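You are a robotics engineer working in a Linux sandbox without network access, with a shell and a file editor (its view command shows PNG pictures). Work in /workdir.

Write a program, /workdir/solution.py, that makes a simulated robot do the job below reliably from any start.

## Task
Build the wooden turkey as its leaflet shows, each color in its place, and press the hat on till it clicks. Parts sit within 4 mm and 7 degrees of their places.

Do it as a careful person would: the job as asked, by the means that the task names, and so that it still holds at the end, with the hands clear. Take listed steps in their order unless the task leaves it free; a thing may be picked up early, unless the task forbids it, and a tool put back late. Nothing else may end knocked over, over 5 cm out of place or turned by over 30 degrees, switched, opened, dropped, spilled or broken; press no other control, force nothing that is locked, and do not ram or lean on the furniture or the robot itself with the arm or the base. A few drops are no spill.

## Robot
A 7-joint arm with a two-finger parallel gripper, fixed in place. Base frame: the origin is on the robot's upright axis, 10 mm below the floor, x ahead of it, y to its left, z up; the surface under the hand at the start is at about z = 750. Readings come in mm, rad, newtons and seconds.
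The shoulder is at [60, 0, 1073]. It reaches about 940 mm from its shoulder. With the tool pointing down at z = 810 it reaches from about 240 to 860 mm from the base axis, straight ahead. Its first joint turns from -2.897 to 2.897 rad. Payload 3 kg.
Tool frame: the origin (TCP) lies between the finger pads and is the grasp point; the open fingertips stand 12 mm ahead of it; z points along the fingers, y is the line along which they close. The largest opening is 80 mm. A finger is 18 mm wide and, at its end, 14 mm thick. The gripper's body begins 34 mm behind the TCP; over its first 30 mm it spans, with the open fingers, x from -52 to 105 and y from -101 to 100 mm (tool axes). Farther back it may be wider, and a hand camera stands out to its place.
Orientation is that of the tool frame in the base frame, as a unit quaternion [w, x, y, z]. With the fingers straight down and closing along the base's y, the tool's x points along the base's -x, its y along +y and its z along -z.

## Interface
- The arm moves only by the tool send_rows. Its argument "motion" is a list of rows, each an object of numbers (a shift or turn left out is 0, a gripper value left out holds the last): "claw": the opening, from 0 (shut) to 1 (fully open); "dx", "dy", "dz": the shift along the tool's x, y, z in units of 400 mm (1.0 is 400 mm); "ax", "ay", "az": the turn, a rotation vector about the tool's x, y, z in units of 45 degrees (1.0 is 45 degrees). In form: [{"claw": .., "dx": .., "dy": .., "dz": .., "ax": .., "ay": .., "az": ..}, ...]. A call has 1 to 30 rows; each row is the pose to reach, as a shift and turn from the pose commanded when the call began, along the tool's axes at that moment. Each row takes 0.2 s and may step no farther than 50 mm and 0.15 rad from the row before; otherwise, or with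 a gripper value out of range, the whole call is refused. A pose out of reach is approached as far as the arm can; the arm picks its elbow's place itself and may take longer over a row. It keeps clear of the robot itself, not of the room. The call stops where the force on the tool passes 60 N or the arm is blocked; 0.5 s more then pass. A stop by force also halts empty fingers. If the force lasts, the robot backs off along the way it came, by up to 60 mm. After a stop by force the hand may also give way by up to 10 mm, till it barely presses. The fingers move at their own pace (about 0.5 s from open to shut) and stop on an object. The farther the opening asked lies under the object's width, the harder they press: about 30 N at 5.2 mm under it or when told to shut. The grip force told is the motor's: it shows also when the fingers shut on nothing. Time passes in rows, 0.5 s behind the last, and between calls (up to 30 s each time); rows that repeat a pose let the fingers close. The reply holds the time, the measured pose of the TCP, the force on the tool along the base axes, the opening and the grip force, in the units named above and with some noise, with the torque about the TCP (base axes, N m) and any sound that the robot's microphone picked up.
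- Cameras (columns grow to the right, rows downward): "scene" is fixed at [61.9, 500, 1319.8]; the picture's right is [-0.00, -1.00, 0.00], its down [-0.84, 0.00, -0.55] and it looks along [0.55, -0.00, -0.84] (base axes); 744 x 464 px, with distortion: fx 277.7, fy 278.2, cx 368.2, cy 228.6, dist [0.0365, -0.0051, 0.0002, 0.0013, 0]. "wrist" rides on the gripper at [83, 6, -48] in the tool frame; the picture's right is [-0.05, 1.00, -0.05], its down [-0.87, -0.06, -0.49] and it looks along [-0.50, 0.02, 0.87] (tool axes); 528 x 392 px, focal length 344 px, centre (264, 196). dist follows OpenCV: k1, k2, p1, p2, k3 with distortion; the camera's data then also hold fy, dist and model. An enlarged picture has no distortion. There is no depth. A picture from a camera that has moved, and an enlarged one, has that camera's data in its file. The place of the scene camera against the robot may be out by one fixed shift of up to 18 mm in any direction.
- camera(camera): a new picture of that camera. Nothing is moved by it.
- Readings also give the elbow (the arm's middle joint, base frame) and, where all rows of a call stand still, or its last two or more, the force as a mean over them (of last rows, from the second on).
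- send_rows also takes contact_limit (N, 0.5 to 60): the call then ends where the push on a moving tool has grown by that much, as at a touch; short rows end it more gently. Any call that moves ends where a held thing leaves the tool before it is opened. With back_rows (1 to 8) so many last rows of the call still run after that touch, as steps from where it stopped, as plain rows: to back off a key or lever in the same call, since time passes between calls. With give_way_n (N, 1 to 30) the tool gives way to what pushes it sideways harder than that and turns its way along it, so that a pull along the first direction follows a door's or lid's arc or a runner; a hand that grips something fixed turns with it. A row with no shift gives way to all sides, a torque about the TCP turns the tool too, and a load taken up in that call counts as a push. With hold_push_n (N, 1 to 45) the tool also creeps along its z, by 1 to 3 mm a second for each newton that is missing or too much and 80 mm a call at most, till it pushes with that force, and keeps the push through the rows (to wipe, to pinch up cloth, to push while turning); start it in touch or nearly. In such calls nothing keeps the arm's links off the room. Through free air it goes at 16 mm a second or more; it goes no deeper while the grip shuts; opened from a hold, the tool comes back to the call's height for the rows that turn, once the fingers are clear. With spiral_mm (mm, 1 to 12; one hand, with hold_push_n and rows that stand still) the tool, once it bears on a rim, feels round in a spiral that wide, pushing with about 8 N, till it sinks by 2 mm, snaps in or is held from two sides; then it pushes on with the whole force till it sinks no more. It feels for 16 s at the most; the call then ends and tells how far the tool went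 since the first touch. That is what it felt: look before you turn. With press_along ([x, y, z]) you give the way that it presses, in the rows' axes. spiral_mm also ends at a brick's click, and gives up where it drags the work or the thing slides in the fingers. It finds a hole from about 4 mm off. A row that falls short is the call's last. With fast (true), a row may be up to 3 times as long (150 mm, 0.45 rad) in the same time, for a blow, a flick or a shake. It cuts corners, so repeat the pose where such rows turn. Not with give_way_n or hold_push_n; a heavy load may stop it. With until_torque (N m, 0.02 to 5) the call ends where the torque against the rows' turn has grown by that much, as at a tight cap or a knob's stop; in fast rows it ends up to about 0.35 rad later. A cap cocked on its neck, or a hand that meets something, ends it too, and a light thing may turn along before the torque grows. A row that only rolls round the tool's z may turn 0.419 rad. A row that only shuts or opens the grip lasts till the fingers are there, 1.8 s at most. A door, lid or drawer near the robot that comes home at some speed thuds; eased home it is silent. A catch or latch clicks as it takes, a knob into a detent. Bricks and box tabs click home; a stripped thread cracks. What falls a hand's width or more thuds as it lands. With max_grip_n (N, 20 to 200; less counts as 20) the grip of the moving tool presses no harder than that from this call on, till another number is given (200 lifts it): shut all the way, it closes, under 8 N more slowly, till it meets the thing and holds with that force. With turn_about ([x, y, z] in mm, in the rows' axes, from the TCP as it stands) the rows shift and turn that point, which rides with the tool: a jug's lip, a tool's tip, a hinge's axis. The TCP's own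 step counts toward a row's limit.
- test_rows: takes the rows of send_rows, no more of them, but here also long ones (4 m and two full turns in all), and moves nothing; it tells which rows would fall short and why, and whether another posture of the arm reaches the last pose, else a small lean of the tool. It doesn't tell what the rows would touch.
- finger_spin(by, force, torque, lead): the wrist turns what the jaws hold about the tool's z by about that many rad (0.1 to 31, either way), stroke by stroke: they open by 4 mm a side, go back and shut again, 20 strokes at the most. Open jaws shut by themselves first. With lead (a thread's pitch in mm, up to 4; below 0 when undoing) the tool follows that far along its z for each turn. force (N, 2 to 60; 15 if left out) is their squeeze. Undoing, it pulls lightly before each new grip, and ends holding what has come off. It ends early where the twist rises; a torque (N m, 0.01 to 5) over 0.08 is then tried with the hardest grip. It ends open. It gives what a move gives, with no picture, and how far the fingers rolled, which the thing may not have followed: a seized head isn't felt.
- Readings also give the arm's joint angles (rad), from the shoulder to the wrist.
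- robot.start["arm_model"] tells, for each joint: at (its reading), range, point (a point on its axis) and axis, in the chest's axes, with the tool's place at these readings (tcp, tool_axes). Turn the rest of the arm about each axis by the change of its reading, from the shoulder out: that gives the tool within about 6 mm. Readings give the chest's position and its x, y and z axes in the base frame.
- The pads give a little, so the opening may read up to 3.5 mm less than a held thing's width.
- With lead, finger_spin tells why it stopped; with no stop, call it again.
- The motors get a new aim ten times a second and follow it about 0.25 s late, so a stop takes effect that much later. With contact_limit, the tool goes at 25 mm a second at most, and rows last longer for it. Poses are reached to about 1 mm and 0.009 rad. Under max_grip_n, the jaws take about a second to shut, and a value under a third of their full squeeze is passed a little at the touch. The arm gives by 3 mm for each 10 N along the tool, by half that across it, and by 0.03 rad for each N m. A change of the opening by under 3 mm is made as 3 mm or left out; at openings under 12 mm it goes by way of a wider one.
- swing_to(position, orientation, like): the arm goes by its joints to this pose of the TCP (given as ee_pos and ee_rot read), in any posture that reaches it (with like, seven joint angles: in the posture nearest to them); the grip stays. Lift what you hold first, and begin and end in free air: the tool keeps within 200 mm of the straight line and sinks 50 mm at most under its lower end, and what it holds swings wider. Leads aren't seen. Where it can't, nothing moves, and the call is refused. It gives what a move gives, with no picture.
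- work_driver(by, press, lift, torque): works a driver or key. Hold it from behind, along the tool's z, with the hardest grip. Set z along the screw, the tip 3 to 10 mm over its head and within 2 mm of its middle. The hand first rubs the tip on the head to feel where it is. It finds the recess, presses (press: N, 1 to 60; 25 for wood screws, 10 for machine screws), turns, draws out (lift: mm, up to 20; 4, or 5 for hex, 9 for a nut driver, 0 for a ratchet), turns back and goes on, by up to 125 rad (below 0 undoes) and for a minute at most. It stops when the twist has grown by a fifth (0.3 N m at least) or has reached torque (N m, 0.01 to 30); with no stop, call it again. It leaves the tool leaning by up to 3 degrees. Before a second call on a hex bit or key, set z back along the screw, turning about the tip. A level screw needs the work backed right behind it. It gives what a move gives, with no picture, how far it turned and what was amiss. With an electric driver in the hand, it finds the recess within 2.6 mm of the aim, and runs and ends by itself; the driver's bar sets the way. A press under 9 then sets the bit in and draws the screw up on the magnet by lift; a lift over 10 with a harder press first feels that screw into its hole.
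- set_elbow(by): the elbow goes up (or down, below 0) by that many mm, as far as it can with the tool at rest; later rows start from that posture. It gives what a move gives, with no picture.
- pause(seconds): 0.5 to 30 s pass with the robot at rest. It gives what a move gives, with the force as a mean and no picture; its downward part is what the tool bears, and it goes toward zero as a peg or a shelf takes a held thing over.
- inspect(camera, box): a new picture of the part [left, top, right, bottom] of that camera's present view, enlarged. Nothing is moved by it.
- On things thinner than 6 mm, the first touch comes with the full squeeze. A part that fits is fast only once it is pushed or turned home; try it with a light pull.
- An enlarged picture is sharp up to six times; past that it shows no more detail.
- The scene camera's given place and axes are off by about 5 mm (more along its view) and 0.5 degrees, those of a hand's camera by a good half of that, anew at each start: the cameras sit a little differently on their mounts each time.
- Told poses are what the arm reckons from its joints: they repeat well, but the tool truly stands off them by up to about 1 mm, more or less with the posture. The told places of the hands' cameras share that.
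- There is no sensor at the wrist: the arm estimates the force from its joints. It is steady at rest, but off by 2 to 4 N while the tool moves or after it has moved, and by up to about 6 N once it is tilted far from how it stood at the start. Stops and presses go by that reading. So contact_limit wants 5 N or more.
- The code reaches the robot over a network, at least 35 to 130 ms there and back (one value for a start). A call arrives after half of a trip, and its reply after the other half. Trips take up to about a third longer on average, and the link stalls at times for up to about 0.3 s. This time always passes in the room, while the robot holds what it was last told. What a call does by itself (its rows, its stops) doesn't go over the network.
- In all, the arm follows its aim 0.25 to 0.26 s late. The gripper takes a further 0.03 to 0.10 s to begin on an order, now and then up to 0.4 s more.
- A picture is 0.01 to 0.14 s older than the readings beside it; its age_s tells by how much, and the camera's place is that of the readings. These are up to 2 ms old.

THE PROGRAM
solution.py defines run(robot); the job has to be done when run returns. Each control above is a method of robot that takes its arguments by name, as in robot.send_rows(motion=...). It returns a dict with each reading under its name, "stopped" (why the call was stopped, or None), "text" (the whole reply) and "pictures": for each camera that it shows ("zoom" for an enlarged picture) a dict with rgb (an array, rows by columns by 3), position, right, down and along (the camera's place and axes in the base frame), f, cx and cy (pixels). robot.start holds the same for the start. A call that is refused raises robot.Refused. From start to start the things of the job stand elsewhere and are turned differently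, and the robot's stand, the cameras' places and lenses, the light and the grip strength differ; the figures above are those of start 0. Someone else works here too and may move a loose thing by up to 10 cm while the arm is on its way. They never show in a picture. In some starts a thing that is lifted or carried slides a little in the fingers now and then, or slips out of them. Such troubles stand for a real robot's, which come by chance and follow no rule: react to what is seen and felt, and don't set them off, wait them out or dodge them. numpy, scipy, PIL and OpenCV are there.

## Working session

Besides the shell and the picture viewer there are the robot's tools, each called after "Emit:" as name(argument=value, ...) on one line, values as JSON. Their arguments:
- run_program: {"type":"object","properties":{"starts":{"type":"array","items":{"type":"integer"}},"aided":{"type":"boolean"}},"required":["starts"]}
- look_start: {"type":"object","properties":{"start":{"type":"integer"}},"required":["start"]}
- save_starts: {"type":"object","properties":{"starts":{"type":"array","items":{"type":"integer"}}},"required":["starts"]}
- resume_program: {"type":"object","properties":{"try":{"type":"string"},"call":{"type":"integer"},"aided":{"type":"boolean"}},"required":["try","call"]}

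Start 0 reads:
time: 0.0
ee_pos: [517.0, 203.7, 1050.8]
ee_rot: [0.001, -0.002, 1.0, 0.0]
wrist_force: [0.0, 0.0, 0.0]
ft_torque: [0.0, 0.0, 0.0]
gripper_width: 80.0
grasp_force: 0.1
joint angles: [0.415, -0.119, 0.003, 2.262, 0.0, 0.997, 0.415]
elbow: [101.0, 18.1, 1397.0]
chest position: [-0.1, -0.0, 1073.0]
chest axes: [[1.0, 0.0001, 0.0], [-0.0001, 1.0, 0.0], [0.0, 0.0, 1.0]]
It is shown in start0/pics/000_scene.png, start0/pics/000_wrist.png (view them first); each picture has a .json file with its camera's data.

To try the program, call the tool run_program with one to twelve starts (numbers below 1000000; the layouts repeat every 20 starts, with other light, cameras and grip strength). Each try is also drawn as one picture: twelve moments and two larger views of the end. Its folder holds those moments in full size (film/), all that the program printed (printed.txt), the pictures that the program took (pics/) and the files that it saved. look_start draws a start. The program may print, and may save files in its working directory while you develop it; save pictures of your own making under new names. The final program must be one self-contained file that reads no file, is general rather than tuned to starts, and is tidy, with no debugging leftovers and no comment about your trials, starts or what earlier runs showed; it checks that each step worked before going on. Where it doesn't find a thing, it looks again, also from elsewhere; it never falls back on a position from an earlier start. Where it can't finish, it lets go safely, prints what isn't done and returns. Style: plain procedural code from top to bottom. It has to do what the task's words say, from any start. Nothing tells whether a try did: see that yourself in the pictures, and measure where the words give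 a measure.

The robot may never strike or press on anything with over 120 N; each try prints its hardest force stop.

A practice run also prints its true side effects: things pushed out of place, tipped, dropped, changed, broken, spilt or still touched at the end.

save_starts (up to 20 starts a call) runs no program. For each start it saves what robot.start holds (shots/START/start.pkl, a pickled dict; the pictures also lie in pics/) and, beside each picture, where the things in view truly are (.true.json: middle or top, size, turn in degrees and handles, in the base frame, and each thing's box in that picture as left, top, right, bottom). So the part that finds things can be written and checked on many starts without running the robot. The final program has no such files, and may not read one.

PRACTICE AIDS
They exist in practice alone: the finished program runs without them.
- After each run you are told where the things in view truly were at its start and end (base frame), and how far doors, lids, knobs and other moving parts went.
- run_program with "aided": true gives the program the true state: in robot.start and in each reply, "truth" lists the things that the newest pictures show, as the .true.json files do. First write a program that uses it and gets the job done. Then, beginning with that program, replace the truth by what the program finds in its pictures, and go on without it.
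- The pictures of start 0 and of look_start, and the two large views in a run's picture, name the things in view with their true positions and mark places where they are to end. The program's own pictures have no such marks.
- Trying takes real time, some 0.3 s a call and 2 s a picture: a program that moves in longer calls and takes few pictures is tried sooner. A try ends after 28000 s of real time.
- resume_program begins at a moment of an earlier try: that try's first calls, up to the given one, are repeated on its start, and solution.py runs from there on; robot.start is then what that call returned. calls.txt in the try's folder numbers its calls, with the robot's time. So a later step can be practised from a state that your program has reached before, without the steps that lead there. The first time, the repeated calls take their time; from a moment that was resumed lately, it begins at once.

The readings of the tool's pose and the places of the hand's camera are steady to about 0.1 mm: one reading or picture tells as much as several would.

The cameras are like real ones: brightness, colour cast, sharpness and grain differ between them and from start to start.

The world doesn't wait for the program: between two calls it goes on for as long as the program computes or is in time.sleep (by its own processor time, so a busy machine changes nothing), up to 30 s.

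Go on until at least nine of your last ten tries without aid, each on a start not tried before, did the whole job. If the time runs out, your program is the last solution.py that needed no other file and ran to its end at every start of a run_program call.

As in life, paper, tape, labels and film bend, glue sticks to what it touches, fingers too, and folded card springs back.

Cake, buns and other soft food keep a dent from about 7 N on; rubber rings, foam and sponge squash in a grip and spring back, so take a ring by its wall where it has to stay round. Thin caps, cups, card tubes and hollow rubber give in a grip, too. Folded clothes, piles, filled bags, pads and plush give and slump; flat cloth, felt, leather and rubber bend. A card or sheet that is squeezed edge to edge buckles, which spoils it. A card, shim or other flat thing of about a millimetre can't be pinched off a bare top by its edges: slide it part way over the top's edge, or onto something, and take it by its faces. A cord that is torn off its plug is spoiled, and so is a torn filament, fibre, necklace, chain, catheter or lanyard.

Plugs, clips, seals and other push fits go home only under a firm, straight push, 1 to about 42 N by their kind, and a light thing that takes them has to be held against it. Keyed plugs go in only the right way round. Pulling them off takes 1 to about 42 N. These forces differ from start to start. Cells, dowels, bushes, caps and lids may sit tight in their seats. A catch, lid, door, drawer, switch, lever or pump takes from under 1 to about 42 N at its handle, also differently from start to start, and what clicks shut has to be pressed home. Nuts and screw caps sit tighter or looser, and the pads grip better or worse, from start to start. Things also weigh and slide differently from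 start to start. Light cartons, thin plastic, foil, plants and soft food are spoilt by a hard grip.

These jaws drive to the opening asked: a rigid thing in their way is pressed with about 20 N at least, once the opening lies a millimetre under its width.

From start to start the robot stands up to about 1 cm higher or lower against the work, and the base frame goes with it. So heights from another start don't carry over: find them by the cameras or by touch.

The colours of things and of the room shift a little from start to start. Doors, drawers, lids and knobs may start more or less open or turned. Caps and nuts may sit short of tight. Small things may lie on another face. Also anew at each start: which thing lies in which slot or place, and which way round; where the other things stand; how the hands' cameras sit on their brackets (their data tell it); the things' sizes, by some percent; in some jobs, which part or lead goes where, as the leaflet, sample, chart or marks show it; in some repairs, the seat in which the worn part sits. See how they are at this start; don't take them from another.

```bash
cd /workdir && ls -laR . | head -50 && cat start0/pics/*.json; nproc; free -g; python3 -c "import cv2, scipy, numpy; print(cv2.__version__, scipy.__version__, numpy.__version__)"
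```

```text
.:
total 16
drwxr-xr-x  4 agent agent 4096 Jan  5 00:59 .
drwxr-xr-x 22 root  root  4096 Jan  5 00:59 ..
drwxr-xr-x  2 agent agent 4096 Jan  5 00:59 pics
drwxr-xr-x  3 agent agent 4096 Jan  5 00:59 start0

./pics:
total 8
drwxr-xr-x 2 agent agent 4096 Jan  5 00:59 .
drwxr-xr-x 4 agent agent 4096 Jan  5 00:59 ..

./start0:
total 12
drwxr-xr-x 3 agent agent 4096 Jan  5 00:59 .
drwxr-xr-x 4 agent agent 4096 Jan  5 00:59 ..
drwxr-xr-x 2 agent agent 4096 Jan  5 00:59 pics

./start0/pics:
total 792
drwxr-xr-x 2 agent agent   4096 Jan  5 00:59 .
drwxr-xr-x 3 agent agent   4096 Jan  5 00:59 ..
-rw-r--r-- 1 agent agent    269 Jan  1  1970 000_scene.json
-rw-r--r-- 1 agent agent 544219 Jan  1  1970 000_scene.png
-rw-r--r-- 1 agent agent    194 Jan  1  1970 000_wrist.json
-rw-r--r-- 1 agent agent 248104 Jan  1  1970 000_wrist.png
{"position": [61.9, 500.0, 1319.8], "right": [-0.0037, -1.0, 0.0], "down": [-0.836, 0.0031, -0.5487], "along": [0.5487, -0.0021, -0.836], "f": 277.7, "cx": 368.2, "cy": 228.6, "fy": 278.2, "dist": [0.0365, -0.0051, 0.0002, 0.0013, 0], "model": "radial", "age_s": 0.021}{"position": [435.3, 208.8, 1098.3], "right": [0.0423, 0.9978, 0.0504], "down": [0.8673, -0.0617, 0.4939], "along": [0.496, 0.0229, -0.868], "f": 344.2, "cx": 264.0, "cy": 196.0, "age_s": 0.028}2
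               total        used        free      shared  buff/cache   available
Mem:               3           0           3           0           0           3
Swap:              0           0           0
4.12.0 1.16.1 2.3.5
```

View /workdir/start0/pics/000_scene.png

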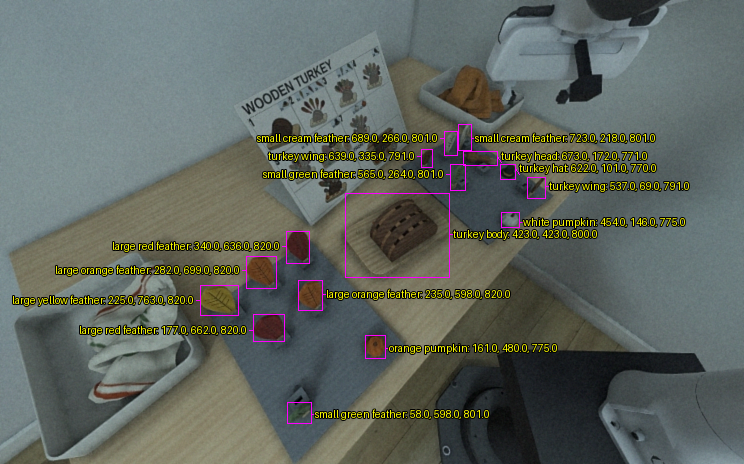

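View /workdir/start0/pics/000_wrist.png

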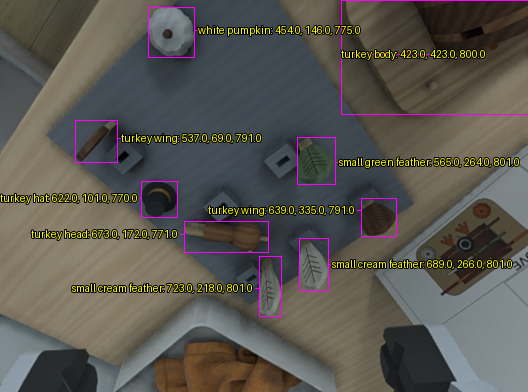

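Emit:
save_starts(starts=[0,1,2,3,4,5,6,7,8,9,10,11,12,13,14,15,16,17,18,19])

```text
shots/0: start.pkl, pics/000_scene.true.json, pics/000_wrist.true.json
shots/1: start.pkl, pics/000_scene.true.json, pics/000_wrist.true.json
shots/2: start.pkl, pics/000_scene.true.json, pics/000_wrist.true.json
shots/3: start.pkl, pics/000_scene.true.json, pics/000_wrist.true.json
shots/4: start.pkl, pics/000_scene.true.json, pics/000_wrist.true.json
shots/5: start.pkl, pics/000_scene.true.json, pics/000_wrist.true.json
shots/6: start.pkl, pics/000_scene.true.json, pics/000_wrist.true.json
shots/7: start.pkl, pics/000_scene.true.json, pics/000_wrist.true.json
shots/8: start.pkl, pics/000_scene.true.json, pics/000_wrist.true.json
shots/9: start.pkl, pics/000_scene.true.json, pics/000_wrist.true.json
shots/10: start.pkl, pics/000_scene.true.json, pics/000_wrist.true.json
shots/11: start.pkl, pics/000_scene.true.json, pics/000_wrist.true.json
shots/12: start.pkl, pics/000_scene.true.json, pics/000_wrist.true.json
shots/13: start.pkl, pics/000_scene.true.json, pics/000_wrist.true.json
shots/14: start.pkl, pics/000_scene.true.json, pics/000_wrist.true.json
shots/15: start.pkl, pics/000_scene.true.json, pics/000_wrist.true.json
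shots/16: start.pkl, pics/000_scene.true.json, pics/000_wrist.true.json
shots/17: start.pkl, pics/000_scene.true.json, pics/000_wrist.true.json
shots/18: start.pkl, pics/000_scene.true.json, pics/000_wrist.true.json
shots/19: start.pkl, pics/000_scene.true.json, pics/000_wrist.true.json
```

```bash
cd /workdir && ls -R shots/0; cat shots/0/pics/000_scene.true.json; echo; python3 -c "
import pickle
d=pickle.load(open('shots/0/start.pkl','rb'))
for k,v in d.items():
    if k=='pictures':
        for c,p in v.items(): print(c,{a:(b if a!='rgb' else b.shape) for a,b in p.items()})
    else: print(k,v)
"
```

```text
shots/0:
pics
start.pkl

shots/0/pics:
000_scene.json
000_scene.png
000_scene.true.json
000_wrist.json
000_wrist.png
000_wrist.true.json
{"time_s": 0.0, "things": [{"name": "turkey body", "centre": [423.0, 423.0, 800.0], "size": [236.0, 147.0, 100.0], "yaw": 125.0, "tilt": 0, "foot_top_z": [749.0, 850.0], "box": [345, 193, 449, 277]}, {"name": "large orange feather", "centre": [235.0, 598.0, 820.0], "size": [45.0, 6.0, 126.0], "yaw": -48.0, "tilt": 2, "foot_top_z": [757.0, 883.0], "box": [298, 280, 322, 310]}, {"name": "large red feather", "centre": [340.0, 636.0, 820.0], "size": [45.0, 6.0, 126.0], "yaw": -48.0, "tilt": 2, "foot_top_z": [757.0, 883.0], "box": [286, 231, 309, 263]}, {"name": "large yellow feather", "centre": [225.0, 763.0, 820.0], "size": [45.0, 6.0, 126.0], "yaw": -48.0, "tilt": 2, "foot_top_z": [757.0, 883.0], "box": [200, 285, 238, 315]}, {"name": "large orange feather", "centre": [282.0, 699.0, 820.0], "size": [45.0, 6.0, 126.0], "yaw": -48.0, "tilt": 2, "foot_top_z": [757.0, 883.0], "box": [246, 256, 276, 288]}, {"name": "large red feather", "centre": [177.0, 662.0, 820.0], "size": [45.0, 6.0, 126.0], "yaw": -48.0, "tilt": 1, "foot_top_z":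 [757.0, 883.0], "box": [253, 314, 284, 341]}, {"name": "small green feather", "centre": [565.0, 264.0, 801.0], "size": [33.0, 6.0, 87.0], "yaw": -60.0, "tilt": 0, "foot_top_z": [757.0, 845.0], "box": [450, 164, 465, 190]}, {"name": "small green feather", "centre": [58.0, 598.0, 801.0], "size": [33.0, 6.0, 87.0], "yaw": -49.0, "tilt": 0, "foot_top_z": [757.0, 845.0], "box": [287, 402, 311, 423]}, {"name": "small cream feather", "centre": [723.0, 218.0, 801.0], "size": [33.0, 6.0, 87.0], "yaw": -40.0, "tilt": 0, "foot_top_z": [757.0, 845.0], "box": [458, 124, 471, 150]}, {"name": "small cream feather", "centre": [689.0, 266.0, 801.0], "size": [33.0, 6.0, 87.0], "yaw": -54.0, "tilt": 0, "foot_top_z": [757.0, 845.0], "box": [444, 131, 457, 155]}, {"name": "turkey wing", "centre": [639.0, 335.0, 791.0], "size": [35.0, 6.0, 68.0], "yaw": 127.0, "tilt": 0, "foot_top_z": [757.0, 825.0], "box": [421, 149, 432, 167]}, {"name": "turkey wing", "centre": [537.0, 69.0, 791.0], "size": [35.0, 6.0, 68.0], "yaw": 133.0, "tilt": 0, "foot_top_z": [757.0, 825.0], "box": [527, 177, 545, 198]}, {"name": "turkey head", "centre": [673.0, 172.0, 771.0], "size": [35.0, 45.0, 97.0], "yaw": 133.0, "tilt": 83, "foot_top_z": [745.0, 798.0], "box": [463, 151, 497, 165]}, {"name": "orange pumpkin", "centre": [161.0, 480.0, 775.0], "size": [39.0, 39.0, 35.0], "yaw": 57.0, "tilt": 0, "foot_top_z": [757.0, 793.0], "box": [365, 335, 385, 358]}, {"name": "white pumpkin", "centre": [454.0, 146.0, 775.0], "size": [39.0, 39.0, 35.0], "yaw": 1.0, "tilt": 0, "foot_top_z": [757.0, 793.0], "box": [501, 212, 519, 227]}, {"name": "turkey hat", "centre": [622.0, 101.0, 770.0], "size": [39.0, 39.0, 26.0], "yaw": -26.0, "tilt": 0, "foot_top_z": [757.0, 783.0], "box": [500, 164, 515, 179]}]}
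stopped None
text time: 0.0
ee_pos: [517.0, 203.7, 1050.8]
ee_rot: [0.001, -0.002, 1.0, 0.0]
wrist_force: [0.0, 0.0, 0.0]
ft_torque: [0.0, 0.0, 0.0]
gripper_width: 80.0
grasp_force: 0.1
joint angles: [0.415, -0.119, 0.003, 2.262, 0.0, 0.997, 0.415]
elbow: [101.0, 18.1, 1397.0]
chest position: [-0.1, -0.0, 1073.0]
chest axes: [[1.0, 0.0001, 0.0], [-0.0001, 1.0, 0.0], [0.0, 0.0, 1.0]]
time 0.0
ee_pos [517.0, 203.7, 1050.8]
ee_rot [0.001, -0.002, 1.0, 0.0]
wrist_force [0.0, 0.0, 0.0]
ft_torque [0.0, 0.0, 0.0]
gripper_width 80.0
grasp_force 0.1
joint angles [0.415, -0.119, 0.003, 2.262, 0.0, 0.997, 0.415]
elbow [101.0, 18.1, 1397.0]
chest position [-0.1, -0.0, 1073.0]
chest axes [[1.0, 0.0001, 0.0], [-0.0001, 1.0, 0.0], [0.0, 0.0, 1.0]]
scene {'position': array([  61.9,  500. , 1319.8]), 'right': array([-0.0037, -1.    ,  0.    ]), 'down': array([-0.836 ,  0.0031, -0.5487]), 'along': array([ 0.5487, -0.0021, -0.836 ]), 'f': 277.7, 'cx': 368.2, 'cy': 228.6, 'fy': 278.2, 'dist': array([ 0.0365, -0.0051,  0.0002,  0.0013,  0.    ]), 'model': 'radial', 'age_s': 0.021, 'rgb': (464, 744, 3)}
wrist {'position': array([ 435.3,  208.8, 1098.3]), 'right': array([0.0423, 0.9978, 0.0504]), 'down': array([ 0.8673, -0.0617,  0.4939]), 'along': array([ 0.496 ,  0.0229, -0.868 ]), 'f': 344.2, 'cx': 264.0, 'cy': 196.0, 'age_s': 0.028, 'rgb': (392, 528, 3)}
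arm_model {'at': [0.41539, -0.11833, 0.00367, 2.26212, 0.00052, 0.99658, 0.41609], 'range': [[-2.86234, 2.86234], [-1.72788, 1.72788], [-2.86234, 2.86234], [0.10472, 3.03687], [-2.86234, 2.86234], [-0.57596, 3.12414], [-3.64774, 2.07694]], 'point': [[60.0, 0.0, 0.0], [60.0, 0.0, 0.0], [25.8, -15.1, 313.8], [100.7, 18.3, 323.5], [436.3, 167.7, 184.7], [436.3, 167.7, 184.7], [516.9, 203.5, 77.8]], 'axis': [[0.0, 0.0, 1.0], [-0.4035, 0.915, 0.0], [-0.1081, -0.0477, 0.993], [-0.4067, 0.9135, -0.0004], [0.7678, 0.3416, -0.5421], [-0.4065, 0.9137, 0.0], [0.0012, 0.0005, -1.0]], 'slides': [False, False, False, False, False, False, False], 'tcp': [517.0, 203.5, -22.2], 'tool_axes': [[-1.0, -0.0026, -0.0012], [-0.0026, 1.0, 0.0005], [0.0012, 0.0005, -1.0]]}
```

Emit:
look_start(start=1)

```text
time: 0.0
ee_pos: [449.5, 38.9, 1014.9]
ee_rot: [-0.001, 0.0, 1.0, -0.001]
wrist_force: [0.0, 0.0, 0.0]
ft_torque: [0.0, 0.0, 0.0]
gripper_width: 80.1
grasp_force: 0.1
joint angles: [0.089, -0.405, 0.01, 2.644, 0.003, 0.904, 0.098]
elbow: [11.9, -3.2, 1396.1]
chest position: [-0.1, -0.0, 1073.0]
chest axes: [[1.0, 0.0, 0.0], [0.0, 1.0, 0.0], [0.0, 0.0, 1.0]]
pictures: runs/002_start1/pics/000_scene.png, runs/002_start1/pics/000_wrist.png
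```

View /workdir/runs/002_start1/pics/000_scene.png

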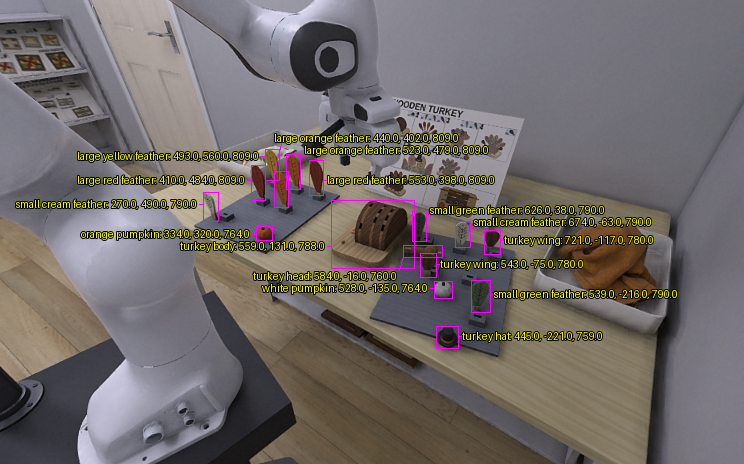

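```bash
cd /workdir && mkdir -p dev view && python3 -c "
import json,pickle
for s in range(20):
    d=pickle.load(open(f'shots/{s}/start.pkl','rb'))
    t=json.load(open(f'shots/{s}/pics/000_scene.true.json'))['things']
    print(s,d['ee_pos'],d['pictures']['scene']['position'],d['pictures']['scene']['along'],len(t))
    for x in t:
        if x['name'] in('turkey body','turkey head') or s<3: print('    ',x['name'],x['centre'],x['size'],x['yaw'],x['tilt'],x['foot_top_z'], [k for k in x if k not in ('name','centre','size','yaw','tilt','foot_top_z','box')])
"
python3 -c "
from PIL import Image
import pickle
for g in range(5):
    im=Image.new('RGB',(1488,928))
    for i in range(4):
        d=pickle.load(open(f'shots/{g*4+i}/start.pkl','rb'))
        im.paste(Image.fromarray(d['pictures']['scene']['rgb']),(744*(i%2),464*(i//2)))
    im.save(f'view/sc{g}.png')
"
```

```text
0 [517.0, 203.7, 1050.8] [  61.9  500.  1319.8] [ 0.5487 -0.0021 -0.836 ] 16
     turkey body [423.0, 423.0, 800.0] [236.0, 147.0, 100.0] 125.0 0 [749.0, 850.0] []
     large orange feather [235.0, 598.0, 820.0] [45.0, 6.0, 126.0] -48.0 2 [757.0, 883.0] []
     large red feather [340.0, 636.0, 820.0] [45.0, 6.0, 126.0] -48.0 2 [757.0, 883.0] []
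     large yellow feather [225.0, 763.0, 820.0] [45.0, 6.0, 126.0] -48.0 2 [757.0, 883.0] []
     large orange feather [282.0, 699.0, 820.0] [45.0, 6.0, 126.0] -48.0 2 [757.0, 883.0] []
     large red feather [177.0, 662.0, 820.0] [45.0, 6.0, 126.0] -48.0 1 [757.0, 883.0] []
     small green feather [565.0, 264.0, 801.0] [33.0, 6.0, 87.0] -60.0 0 [757.0, 845.0] []
     small green feather [58.0, 598.0, 801.0] [33.0, 6.0, 87.0] -49.0 0 [757.0, 845.0] []
     small cream feather [723.0, 218.0, 801.0] [33.0, 6.0, 87.0] -40.0 0 [757.0, 845.0] []
     small cream feather [689.0, 266.0, 801.0] [33.0, 6.0, 87.0] -54.0 0 [757.0, 845.0] []
     turkey wing [639.0, 335.0, 791.0] [35.0, 6.0, 68.0] 127.0 0 [757.0, 825.0] []
     turkey wing [537.0, 69.0, 791.0] [35.0, 6.0, 68.0] 133.0 0 [757.0, 825.0] []
     turkey head [673.0, 172.0, 771.0] [35.0, 45.0, 97.0] 133.0 83 [745.0, 798.0] []
     orange pumpkin [161.0, 480.0, 775.0] [39.0, 39.0, 35.0] 57.0 0 [757.0, 793.0] []
     white pumpkin [454.0, 146.0, 775.0] [39.0, 39.0, 35.0] 1.0 0 [757.0, 793.0] []
     turkey hat [622.0, 101.0, 770.0] [39.0, 39.0, 26.0] -26.0 0 [757.0, 783.0] []
1 [449.5, 38.9, 1014.9] [  61.7 -486.8 1314.4] [ 0.5415  0.6125 -0.5758] 16
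     turkey body [559.0, 131.0, 788.0] [238.0, 149.0, 101.0] -159.0 0 [738.0, 839.0] []
     large red feather [410.0, 484.0, 809.0] [46.0, 6.0, 127.0] -70.0 2 [746.0, 873.0] []
     large orange feather [523.0, 479.0, 809.0] [46.0, 6.0, 127.0] -70.0 2 [746.0, 873.0] []
     large yellow feather [493.0, 560.0, 809.0] [46.0, 6.0, 127.0] -70.0 2 [746.0, 873.0] []
     large red feather [553.0, 398.0, 809.0] [46.0, 6.0, 127.0] -70.0 2 [746.0, 873.0] []
     large orange feather [440.0, 402.0, 809.0] [46.0, 6.0, 127.0] -70.0 2 [746.0, 873.0] []
     small green feather [626.0, 38.0, 790.0] [34.0, 6.0, 88.0] 130.0 0 [746.0, 834.0] []
     small cream feather [674.0, -63.0, 790.0] [34.0, 6.0, 88.0] -62.0 0 [746.0, 834.0] []
     small green feather [539.0, -216.0, 790.0] [34.0, 6.0, 88.0] 134.0 0 [746.0, 834.0] []
     small cream feather [270.0, 490.0, 790.0] [34.0, 6.0, 88.0] 108.0 0 [746.0, 834.0] []
     turkey wing [543.0, -75.0, 780.0] [36.0, 6.0, 68.0] 131.0 0 [746.0, 814.0] []
     turkey wing [721.0, -117.0, 780.0] [36.0, 6.0, 68.0] -54.0 0 [746.0, 814.0] []
     turkey head [584.0, -16.0, 760.0] [36.0, 45.0, 98.0] -6.0 83 [733.0, 787.0] []
     orange pumpkin [334.0, 320.0, 764.0] [40.0, 40.0, 36.0] -102.0 0 [746.0, 781.0] []
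     white pumpkin [528.0, -135.0, 764.0] [40.0, 40.0, 36.0] 147.0 0 [746.0, 781.0] []
     turkey hat [445.0, -221.0, 759.0] [40.0, 40.0, 26.0] 55.0 0 [746.0, 772.0] []
2 [531.4, 24.6, 1071.1] [ 230.5 -488.8 1470.1] [ 0.4859  0.5196 -0.7028] 16
     turkey body [651.0, 110.0, 787.0] [222.0, 139.0, 94.0] -164.0 0 [740.0, 834.0] []
     large red feather [466.0, 443.0, 807.0] [42.0, 6.0, 118.0] -77.0 2 [748.0, 866.0] []
     large orange feather [485.0, 364.0, 807.0] [42.0, 6.0, 118.0] -77.0 1 [748.0, 866.0] []
     large yellow feather [551.0, 504.0, 807.0] [42.0, 6.0, 118.0] -77.0 2 [748.0, 866.0] []
     large red feather [589.0, 347.0, 807.0] [42.0, 6.0, 118.0] -77.0 2 [748.0, 866.0] []
     large orange feather [570.0, 426.0, 807.0] [42.0, 6.0, 118.0] -77.0 2 [748.0, 866.0] []
     small cream feather [752.0, -153.0, 789.0] [31.0, 6.0, 82.0] -74.0 0 [748.0, 830.0] []
     small green feather [753.0, -241.0, 789.0] [31.0, 6.0, 82.0] 103.0 0 [748.0, 830.0] []
     small green feather [693.0, -88.0, 789.0] [31.0, 6.0, 82.0] -69.0 0 [748.0, 830.0] []
     small cream feather [344.0, 467.0, 789.0] [31.0, 6.0, 82.0] -75.0 0 [748.0, 830.0] []
     turkey wing [632.0, -144.0, 779.0] [33.0, 6.0, 64.0] -78.0 0 [748.0, 811.0] []
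     turkey wing [539.0, -289.0, 779.0] [33.0, 6.0, 64.0] 99.0 0 [748.0, 811.0] []
     turkey head [644.0, -397.0, 751.0] [33.0, 42.0, 91.0] -62.0 83 [720.0, 783.0] []
     white pumpkin [594.0, -254.0, 764.0] [37.0, 37.0, 33.0] 115.0 0 [748.0, 781.0] []
     orange pumpkin [368.0, 318.0, 764.0] [37.0, 37.0, 33.0] -21.0 0 [748.0, 781.0] []
     turkey hat [701.0, -256.0, 760.0] [37.0, 37.0, 24.0] 57.0 0 [748.0, 772.0] []
3 [330.1, 452.5, 1093.3] [ 397.7  638.9 1316. ] [-0.1037 -0.5142 -0.8514] 16
     turkey body [556.0, 202.0, 796.0] [237.0, 148.0, 101.0] 100.0 0 [746.0, 846.0] []
     turkey head [767.0, -100.0, 768.0] [35.0, 45.0, 97.0] -72.0 83 [741.0, 794.0] []
4 [163.0, 496.2, 1082.5] [ 407.6 -482.8 1477.5] [ 0.3535  0.7984 -0.4874] 16
     turkey body [423.0, 499.0, 790.0] [232.0, 145.0, 99.0] -120.0 0 [741.0, 839.0] []
     turkey head [762.0, 275.0, 760.0] [35.0, 44.0, 95.0] -175.0 83 [727.0, 793.0] []
5 [484.9, -3.9, 1022.4] [  57.5  487.9 1307. ] [ 0.3504 -0.5591 -0.7514] 16
     turkey body [537.0, 217.0, 785.0] [228.0, 143.0, 97.0] 60.0 0 [737.0, 834.0] []
     turkey head [635.0, -106.0, 758.0] [34.0, 43.0, 94.0] 157.0 83 [732.0, 784.0] []
6 [366.9, 202.8, 1100.1] [ 402.7  643.9 1295.9] [ 0.1265 -0.2852 -0.9501] 16
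     turkey body [425.0, 396.0, 778.0] [225.0, 140.0, 95.0] -121.0 0 [731.0, 826.0] []
     turkey head [509.0, 11.0, 747.0] [34.0, 43.0, 92.0] -35.0 93 [726.0, 769.0] []
7 [436.0, -175.2, 1024.9] [  51.4  489.7 1459.7] [ 0.0648 -0.4789 -0.8755] 16
     turkey body [519.0, 178.0, 780.0] [229.0, 143.0, 97.0] -144.0 0 [732.0, 829.0] []
     turkey head [747.0, -56.0, 753.0] [34.0, 43.0, 94.0] -98.0 83 [727.0, 779.0] []
8 [140.7, 481.2, 1094.7] [ 396.2  639.8 1310.9] [-0.1784 -0.4735 -0.8625] 16
     turkey body [405.0, 420.0, 791.0] [239.0, 150.0, 102.0] 122.0 0 [740.0, 842.0] []
     turkey head [602.0, 135.0, 762.0] [36.0, 45.0, 98.0] 6.0 83 [735.0, 789.0] []
9 [434.1, -0.6, 1048.9] [ 233.6 -641.5 1311.8] [ 0.6327  0.3906 -0.6687] 16
     turkey body [439.0, -167.0, 788.0] [235.0, 147.0, 100.0] 15.0 0 [738.0, 838.0] []
     turkey head [329.0, -430.0, 758.0] [35.0, 44.0, 96.0] 146.0 83 [724.0, 791.0] []
10 [451.9, -21.6, 1064.9] [  63.3  645.7 1319.2] [ 0.6187 -0.1956 -0.7609] 16
     turkey body [476.0, 524.0, 797.0] [235.0, 147.0, 100.0] -75.0 0 [747.0, 847.0] []
     turkey head [722.0, 324.0, 769.0] [35.0, 44.0, 96.0] -107.0 83 [742.0, 796.0] []
11 [106.9, 474.4, 1024.9] [ 226.   500.8 1299.8] [ 0.2797  0.041  -0.9592] 16
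     turkey body [389.0, 383.0, 782.0] [235.0, 147.0, 100.0] -86.0 0 [732.0, 832.0] []
     turkey head [717.0, 238.0, 752.0] [35.0, 45.0, 97.0] -169.0 83 [718.0, 785.0] []
12 [342.7, 442.1, 1072.7] [ 397.4  642.3 1467.2] [-0.1207 -0.3588 -0.9256] 16
     turkey body [534.0, 431.0, 789.0] [226.0, 141.0, 96.0] -156.0 0 [741.0, 837.0] []
     turkey head [703.0, 214.0, 767.0] [34.0, 43.0, 93.0] -21.0 83 [738.0, 796.0] []
13 [406.7, 110.0, 1003.2] [ 395.3  638.7 1306.4] [-0.2167 -0.5262 -0.8223] 16
     turkey body [467.0, 269.0, 786.0] [225.0, 140.0, 95.0] -114.0 0 [738.0, 834.0] []
     turkey head [507.0, -8.0, 759.0] [34.0, 43.0, 92.0] -12.0 83 [734.0, 784.0] []
14 [503.6, 33.4, 1100.0] [ 218.9  637.6 1478.7] [-0.0537 -0.5742 -0.8169] 16
     turkey body [413.0, 251.0, 798.0] [239.0, 149.0, 102.0] 161.0 0 [747.0, 849.0] []
     turkey head [636.0, -17.0, 767.0] [36.0, 45.0, 98.0] 140.0 83 [733.0, 801.0] []
15 [518.0, 3.4, 1006.6] [ 393.7  636.5 1471.6] [-0.2919 -0.6253 -0.7237] 16
     turkey body [479.0, 166.0, 789.0] [230.0, 143.0, 98.0] 51.0 0 [740.0, 838.0] []
     turkey head [693.0, -43.0, 761.0] [34.0, 43.0, 94.0] 162.0 83 [735.0, 787.0] []
16 [166.8, 426.3, 1026.3] [ 397.5 -485.5 1464. ] [-0.1162  0.6756 -0.728 ] 16
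     turkey body [497.0, 240.0, 782.0] [234.0, 146.0, 99.0] -12.0 0 [732.0, 831.0] []
     turkey head [688.0, 63.0, 753.0] [35.0, 44.0, 96.0] -65.0 83 [727.0, 780.0] []
17 [183.5, 434.3, 1098.5] [ 404.4  644.4 1463.3] [ 0.2054 -0.2638 -0.9424] 16
     turkey body [408.0, 278.0, 785.0] [235.0, 147.0, 100.0] 77.0 0 [735.0, 835.0] []
     turkey head [722.0, 44.0, 757.0] [35.0, 45.0, 97.0] -69.0 83 [730.0, 784.0] []
18 [395.7, 280.4, 1036.0] [ 221.3 -482.2 1465.6] [ 0.0606  0.8263 -0.56  ] 16
     turkey body [494.0, 272.0, 780.0] [226.0, 142.0, 96.0] -64.0 0 [731.0, 828.0] []
     turkey head [641.0, -129.0, 746.0] [34.0, 43.0, 93.0] 94.0 93 [718.0, 775.0] []
19 [342.1, 201.7, 1120.8] [ 217.1  640.6 1476.4] [-0.1357 -0.433  -0.8911] 16
     turkey body [494.0, 421.0, 797.0] [238.0, 149.0, 101.0] 115.0 0 [747.0, 848.0] []
     turkey head [615.0, 107.0, 769.0] [36.0, 45.0, 98.0] -24.0 83 [742.0, 795.0] []
```

View /workdir/view/sc0.png

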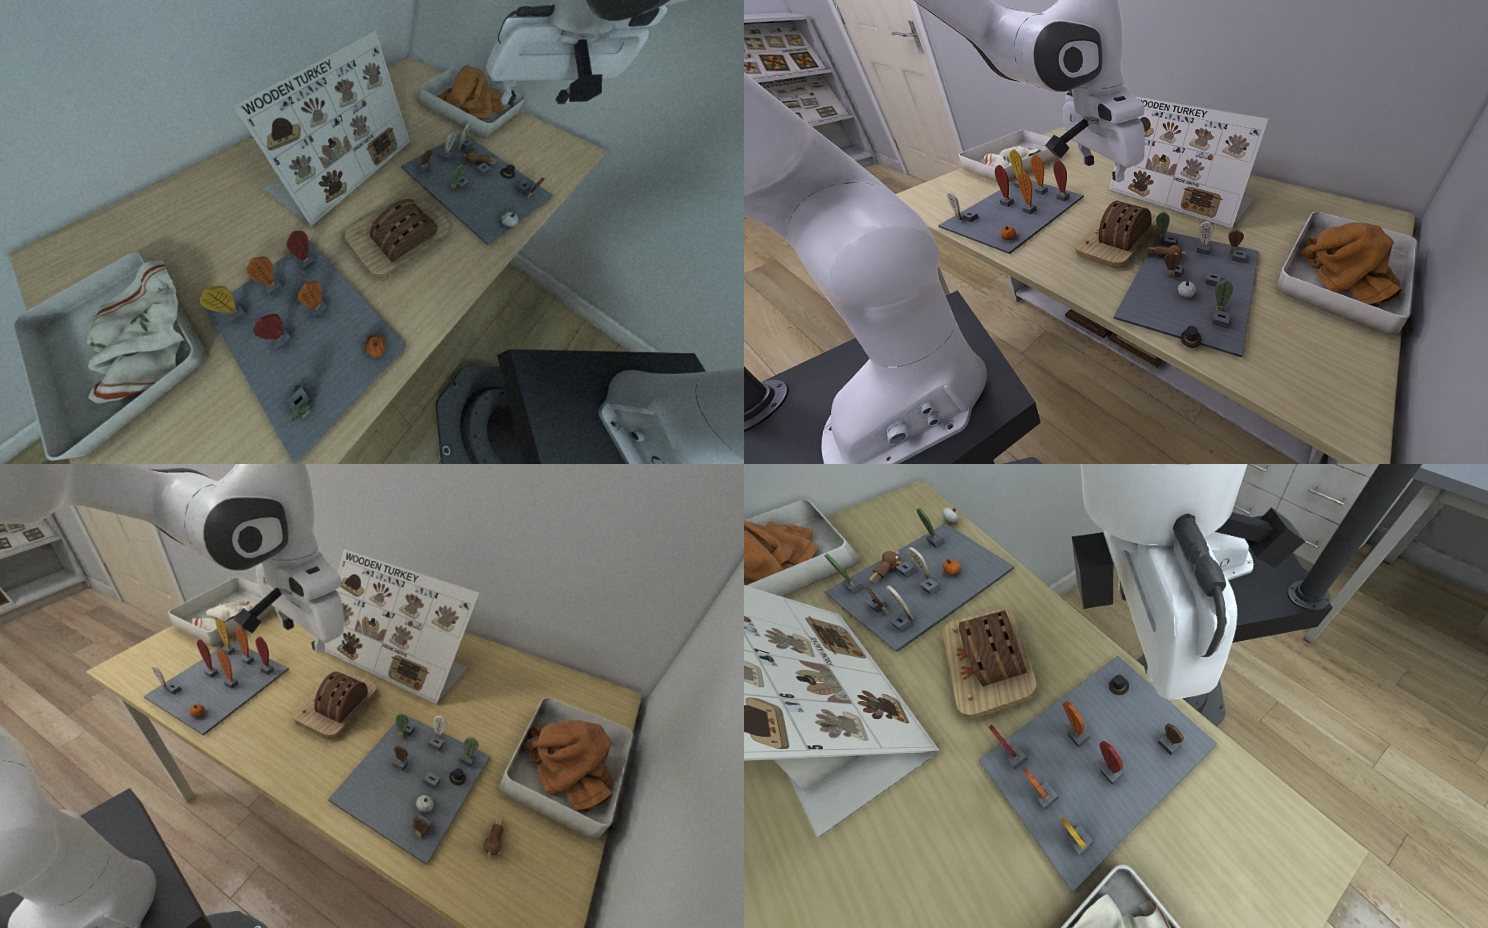

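View /workdir/view/sc1.png

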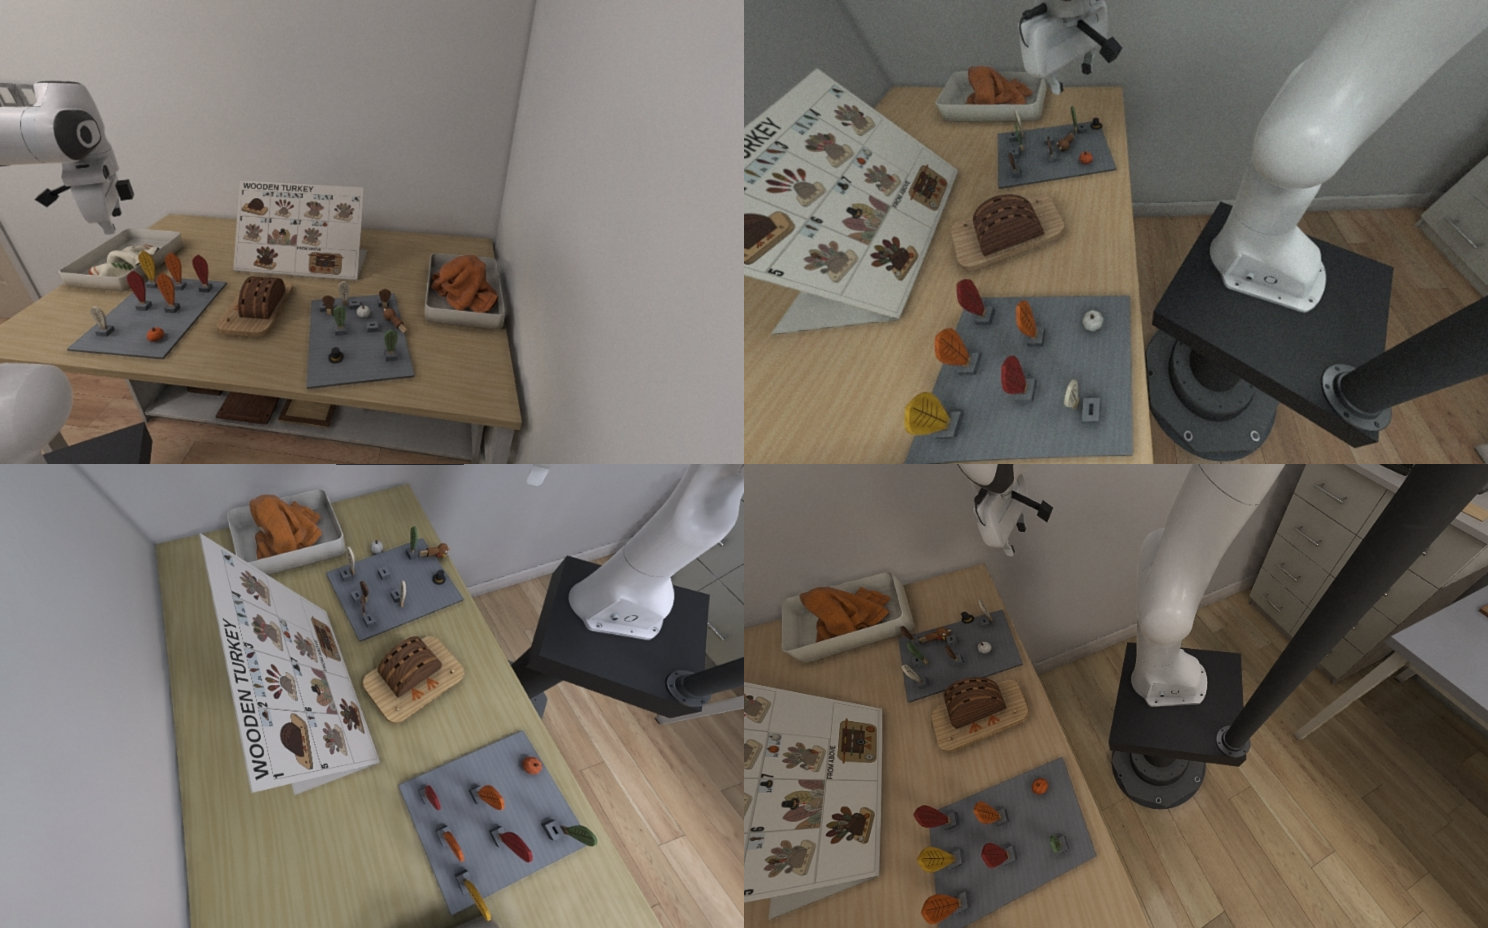

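View /workdir/view/sc2.png

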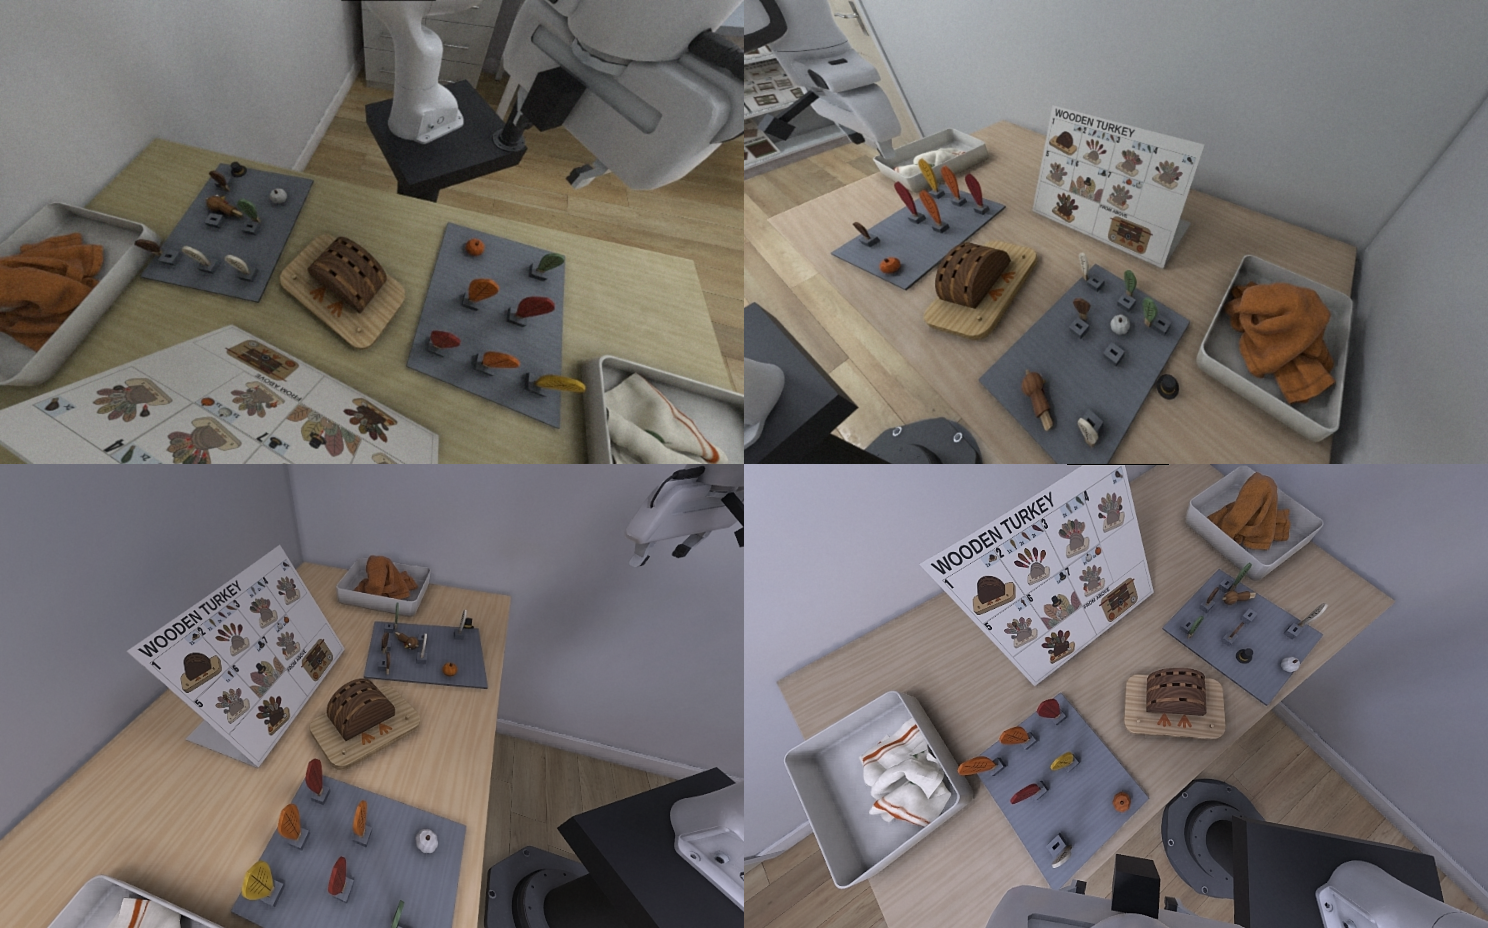

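```bash
cd /workdir && cat > solution.py <<'E'
import numpy as np
def run(robot):
    print(robot.start.get('truth'))
    print([a for a in dir(robot) if not a.startswith('_')])
    for box in ([225,25,425,230],[235,70,330,170],[310,30,400,130],[260,130,350,225],[330,95,415,180],[340,185,455,280]):
        r=robot.inspect(camera='scene',box=box)
        p=r['pictures']['zoom']
        print({k:(v if k!='rgb' else v.shape) for k,v in p.items()})
        print(r['text'])
    for box in ([60,110,200,230],[170,170,300,330],[250,120,410,300]):
        r=robot.inspect(camera='wrist',box=box)
        p=r['pictures']['zoom']
        print({k:(v if k!='rgb' else v.shape) for k,v in p.items()})
E
```

```text
(no output)
```

Emit:
run_program(starts=[0], aided=true)

```text
start 0: the program ran to its end; ended at 1 s after 9 calls; force stops 0; side effects: none; picture: runs/003_start0/film.png
truly, at the start (base frame, mm): turkey body middle [423.0, 423.0, 800.0], turned 125.0 degrees; large orange feather middle [235.0, 598.0, 820.0], turned -48.0 degrees; large red feather middle [340.0, 636.0, 820.0], turned -48.0 degrees; large yellow feather middle [225.0, 763.0, 820.0], turned -48.0 degrees; large orange feather middle [282.0, 699.0, 820.0], turned -48.0 degrees; large red feather middle [177.0, 662.0, 820.0], turned -48.0 degrees; small green feather middle [565.0, 264.0, 801.0], turned -60.0 degrees; small green feather middle [58.0, 598.0, 801.0], turned -49.0 degrees; small cream feather middle [723.0, 218.0, 801.0], turned -40.0 degrees; small cream feather middle [689.0, 266.0, 801.0], turned -54.0 degrees; turkey wing middle [639.0, 335.0, 791.0], turned 127.0 degrees; turkey wing middle [537.0, 69.0, 791.0], turned 133.0 degrees; turkey head middle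 [673.0, 172.0, 771.0], turned 133.0 degrees; orange pumpkin middle [161.0, 480.0, 775.0], turned 57.0 degrees; white pumpkin middle [454.0, 146.0, 775.0], turned 1.0 degrees; turkey hat middle [622.0, 101.0, 770.0], turned -26.0 degrees
truly, at the end (base frame, mm): turkey body middle [423.0, 423.0, 800.0], turned 125.0 degrees; large orange feather middle [235.0, 598.0, 820.0], turned -48.0 degrees; large red feather middle [340.0, 636.0, 820.0], turned -48.0 degrees; large yellow feather middle [225.0, 763.0, 820.0], turned -48.0 degrees; large orange feather middle [282.0, 699.0, 820.0], turned -48.0 degrees; large red feather middle [177.0, 662.0, 820.0], turned -48.0 degrees; small green feather middle [565.0, 264.0, 801.0], turned -60.0 degrees; small green feather middle [58.0, 598.0, 801.0], turned -49.0 degrees; small cream feather middle [723.0, 218.0, 801.0], turned -40.0 degrees; small cream feather middle [689.0, 266.0, 801.0], turned -54.0 degrees; turkey wing middle [639.0, 335.0, 791.0], turned 127.0 degrees; turkey wing middle [537.0, 69.0, 791.0], turned 133.0 degrees; turkey head middle [673.0, 172.0, 771.0], turned 133.0 degrees; orange pumpkin middle [161.0, 480.0, 775.0], turned 57.0 degrees; white pumpkin middle [454.0, 146.0, 775.0], turned 1.0 degrees; turkey hat middle [622.0, 101.0, 770.0], turned -26.0 degrees
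   ,  0.    ]), 'down': array([-0.836 ,  0.0031, -0.5487]), 'along': array([ 0.5487, -0.0021, -0.836 ]), 'f': 637.6, 'cx': 470.0, 'cy': 458.6, 'age_s': 0.025, 'rgb': (462, 744, 3)}
2.30 times; it has an f, cx and cy of its own
{'position': array([  61.9,  500. , 1319.8]), 'right': array([-0.0037, -1.    ,  0.    ]), 'down': array([-0.836 ,  0.0031, -0.5487]), 'along': array([ 0.5487, -0.0021, -0.836 ]), 'f': 1301.8, 'cx': 770.7, 'cy': 733.8, 'age_s': 0.045, 'rgb': (462, 744, 3)}
4.69 times; it has an f, cx and cy of its own
{'position': array([  61.9,  500. , 1319.8]), 'right': array([-0.0037, -1.    ,  0.    ]), 'down': array([-0.836 ,  0.0031, -0.5487]), 'along': array([ 0.5487, -0.0021, -0.836 ]), 'f': 1320.0, 'cx': 434.7, 'cy': 927.3, 'age_s': 0.032, 'rgb': (462, 744, 3)}
4.75 times; it has an f, cx and cy of its own
{'position': array([  61.9,  500. , 1319.8]), 'right': array([-0.0037, -1.    ,  0.    ]), 'down': array([-0.836 ,  0.0031, -0.5487]), 'along': array([ 0.5487, -0.0021, -0.836 ]), 'f': 1358.2, 'cx': 679.9, 'cy': 479.3, 'age_s': 0.042, 'rgb': (462, 744, 3)}
4.89 times; it has an f, cx and cy of its own
{'position': array([  61.9,  500. , 1319.8]), 'right': array([-0.0037, -1.    ,  0.    ]), 'down': array([-0.836 ,  0.0031, -0.5487]), 'along': array([ 0.5487, -0.0021, -0.836 ]), 'f': 1528.5, 'cx': 348.5, 'cy': 728.2, 'age_s': 0.039, 'rgb': (462, 744, 3)}
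5.50 times; it has an f, cx and cy of its own
{'position': array([  61.9,  500. , 1319.8]), 'right': array([-0.0037, -1.    ,  0.    ]), 'down': array([-0.836 ,  0.0031, -0.5487]), 'along': array([ 0.5487, -0.0021, -0.836 ]), 'f': 1353.6, 'cx': 230.1, 'cy': 212.0, 'age_s': 0.036, 'rgb': (462, 744, 3)}
4.87 times; it has an f, cx and cy of its own
{'position': array([ 435.4,  208.8, 1098.3]), 'right': array([0.0425, 0.9978, 0.0504]), 'down': array([ 0.8673, -0.0619,  0.494 ]), 'along': array([ 0.496 ,  0.0228, -0.868 ]), 'f': 1124.3, 'cx': 701.7, 'cy': 280.9, 'age_s': 0.03, 'rgb': (392, 528, 3)}
{'position': array([ 435.4,  208.8, 1098.3]), 'right': array([0.0425, 0.9978, 0.0504]), 'down': array([ 0.8673, -0.0619,  0.4939]), 'along': array([ 0.496 ,  0.0228, -0.868 ]), 'f': 843.2, 'cx': 335.1, 'cy': 63.7, 'age_s': 0.051, 'rgb': (392, 528, 3)}
{'position': array([ 435.4,  208.8, 1098.3]), 'right': array([0.0424, 0.9978, 0.0504]), 'down': array([ 0.8673, -0.0619,  0.4939]), 'along': array([ 0.496 ,  0.0228, -0.868 ]), 'f': 749.5, 'cx': 120.3, 'cy': 165.5, 'age_s': 0.028, 'rgb': (392, 528, 3)}
```

```bash
cd /workdir && ls runs/003_start0 runs/003_start0/pics; head -c 300 runs/003_start0/printed.txt; sed -n 2p runs/003_start0/printed.txt; cat > dev/mont.py <<'E'
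import sys
from PIL import Image
def mont(files,out,cols=2,scale=1.0):
    ims=[Image.open(f).convert('RGB') if isinstance(f,str) else Image.fromarray(f) for f in files]
    ims=[i.resize((int(i.width*scale),int(i.height*scale)),Image.LANCZOS) if scale!=1 else i for i in ims]
    w=max(i.width for i in ims);h=max(i.height for i in ims)
    rows=(len(ims)+cols-1)//cols
    im=Image.new('RGB',(w*cols,h*rows))
    for k,i in enumerate(ims): im.paste(i,(w*(k%cols),h*(k//cols)))
    im.save(out)
if __name__=='__main__':
    mont(sys.argv[4:],sys.argv[1],int(sys.argv[2]),float(sys.argv[3]))
E
python3 dev/mont.py view/a.png 2 1 runs/003_start0/pics/00[1-6]*.png; python3 dev/mont.py view/b.png 3 1 runs/003_start0/pics/00[7-9]*.png
```

```text
runs/003_start0:
calls.txt
film
film.png
pics
printed.txt
solution.py

runs/003_start0/pics:
000_scene.json
000_scene.png
000_wrist.json
000_wrist.png
001_zoom.json
001_zoom.png
002_zoom.json
002_zoom.png
003_zoom.json
003_zoom.png
004_zoom.json
004_zoom.png
005_zoom.json
005_zoom.png
006_zoom.json
006_zoom.png
007_zoom.json
007_zoom.png
008_zoom.json
008_zoom.png
009_zoom.json
009_zoom.png
[{'name': 'turkey body', 'centre': [423.0, 423.0, 800.0], 'size': [236.0, 147.0, 100.0], 'yaw': 125.0, 'tilt': 0, 'foot_top_z': [749.0, 850.0]}, {'name': 'large orange feather', 'centre': [235.0, 598.0, 820.0], 'size': [45.0, 6.0, 126.0], 'yaw': -48.0, 'tilt': 2, 'foot_top_z': [757.0, 883.0]}, {'nam['Refused', 'start']
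```

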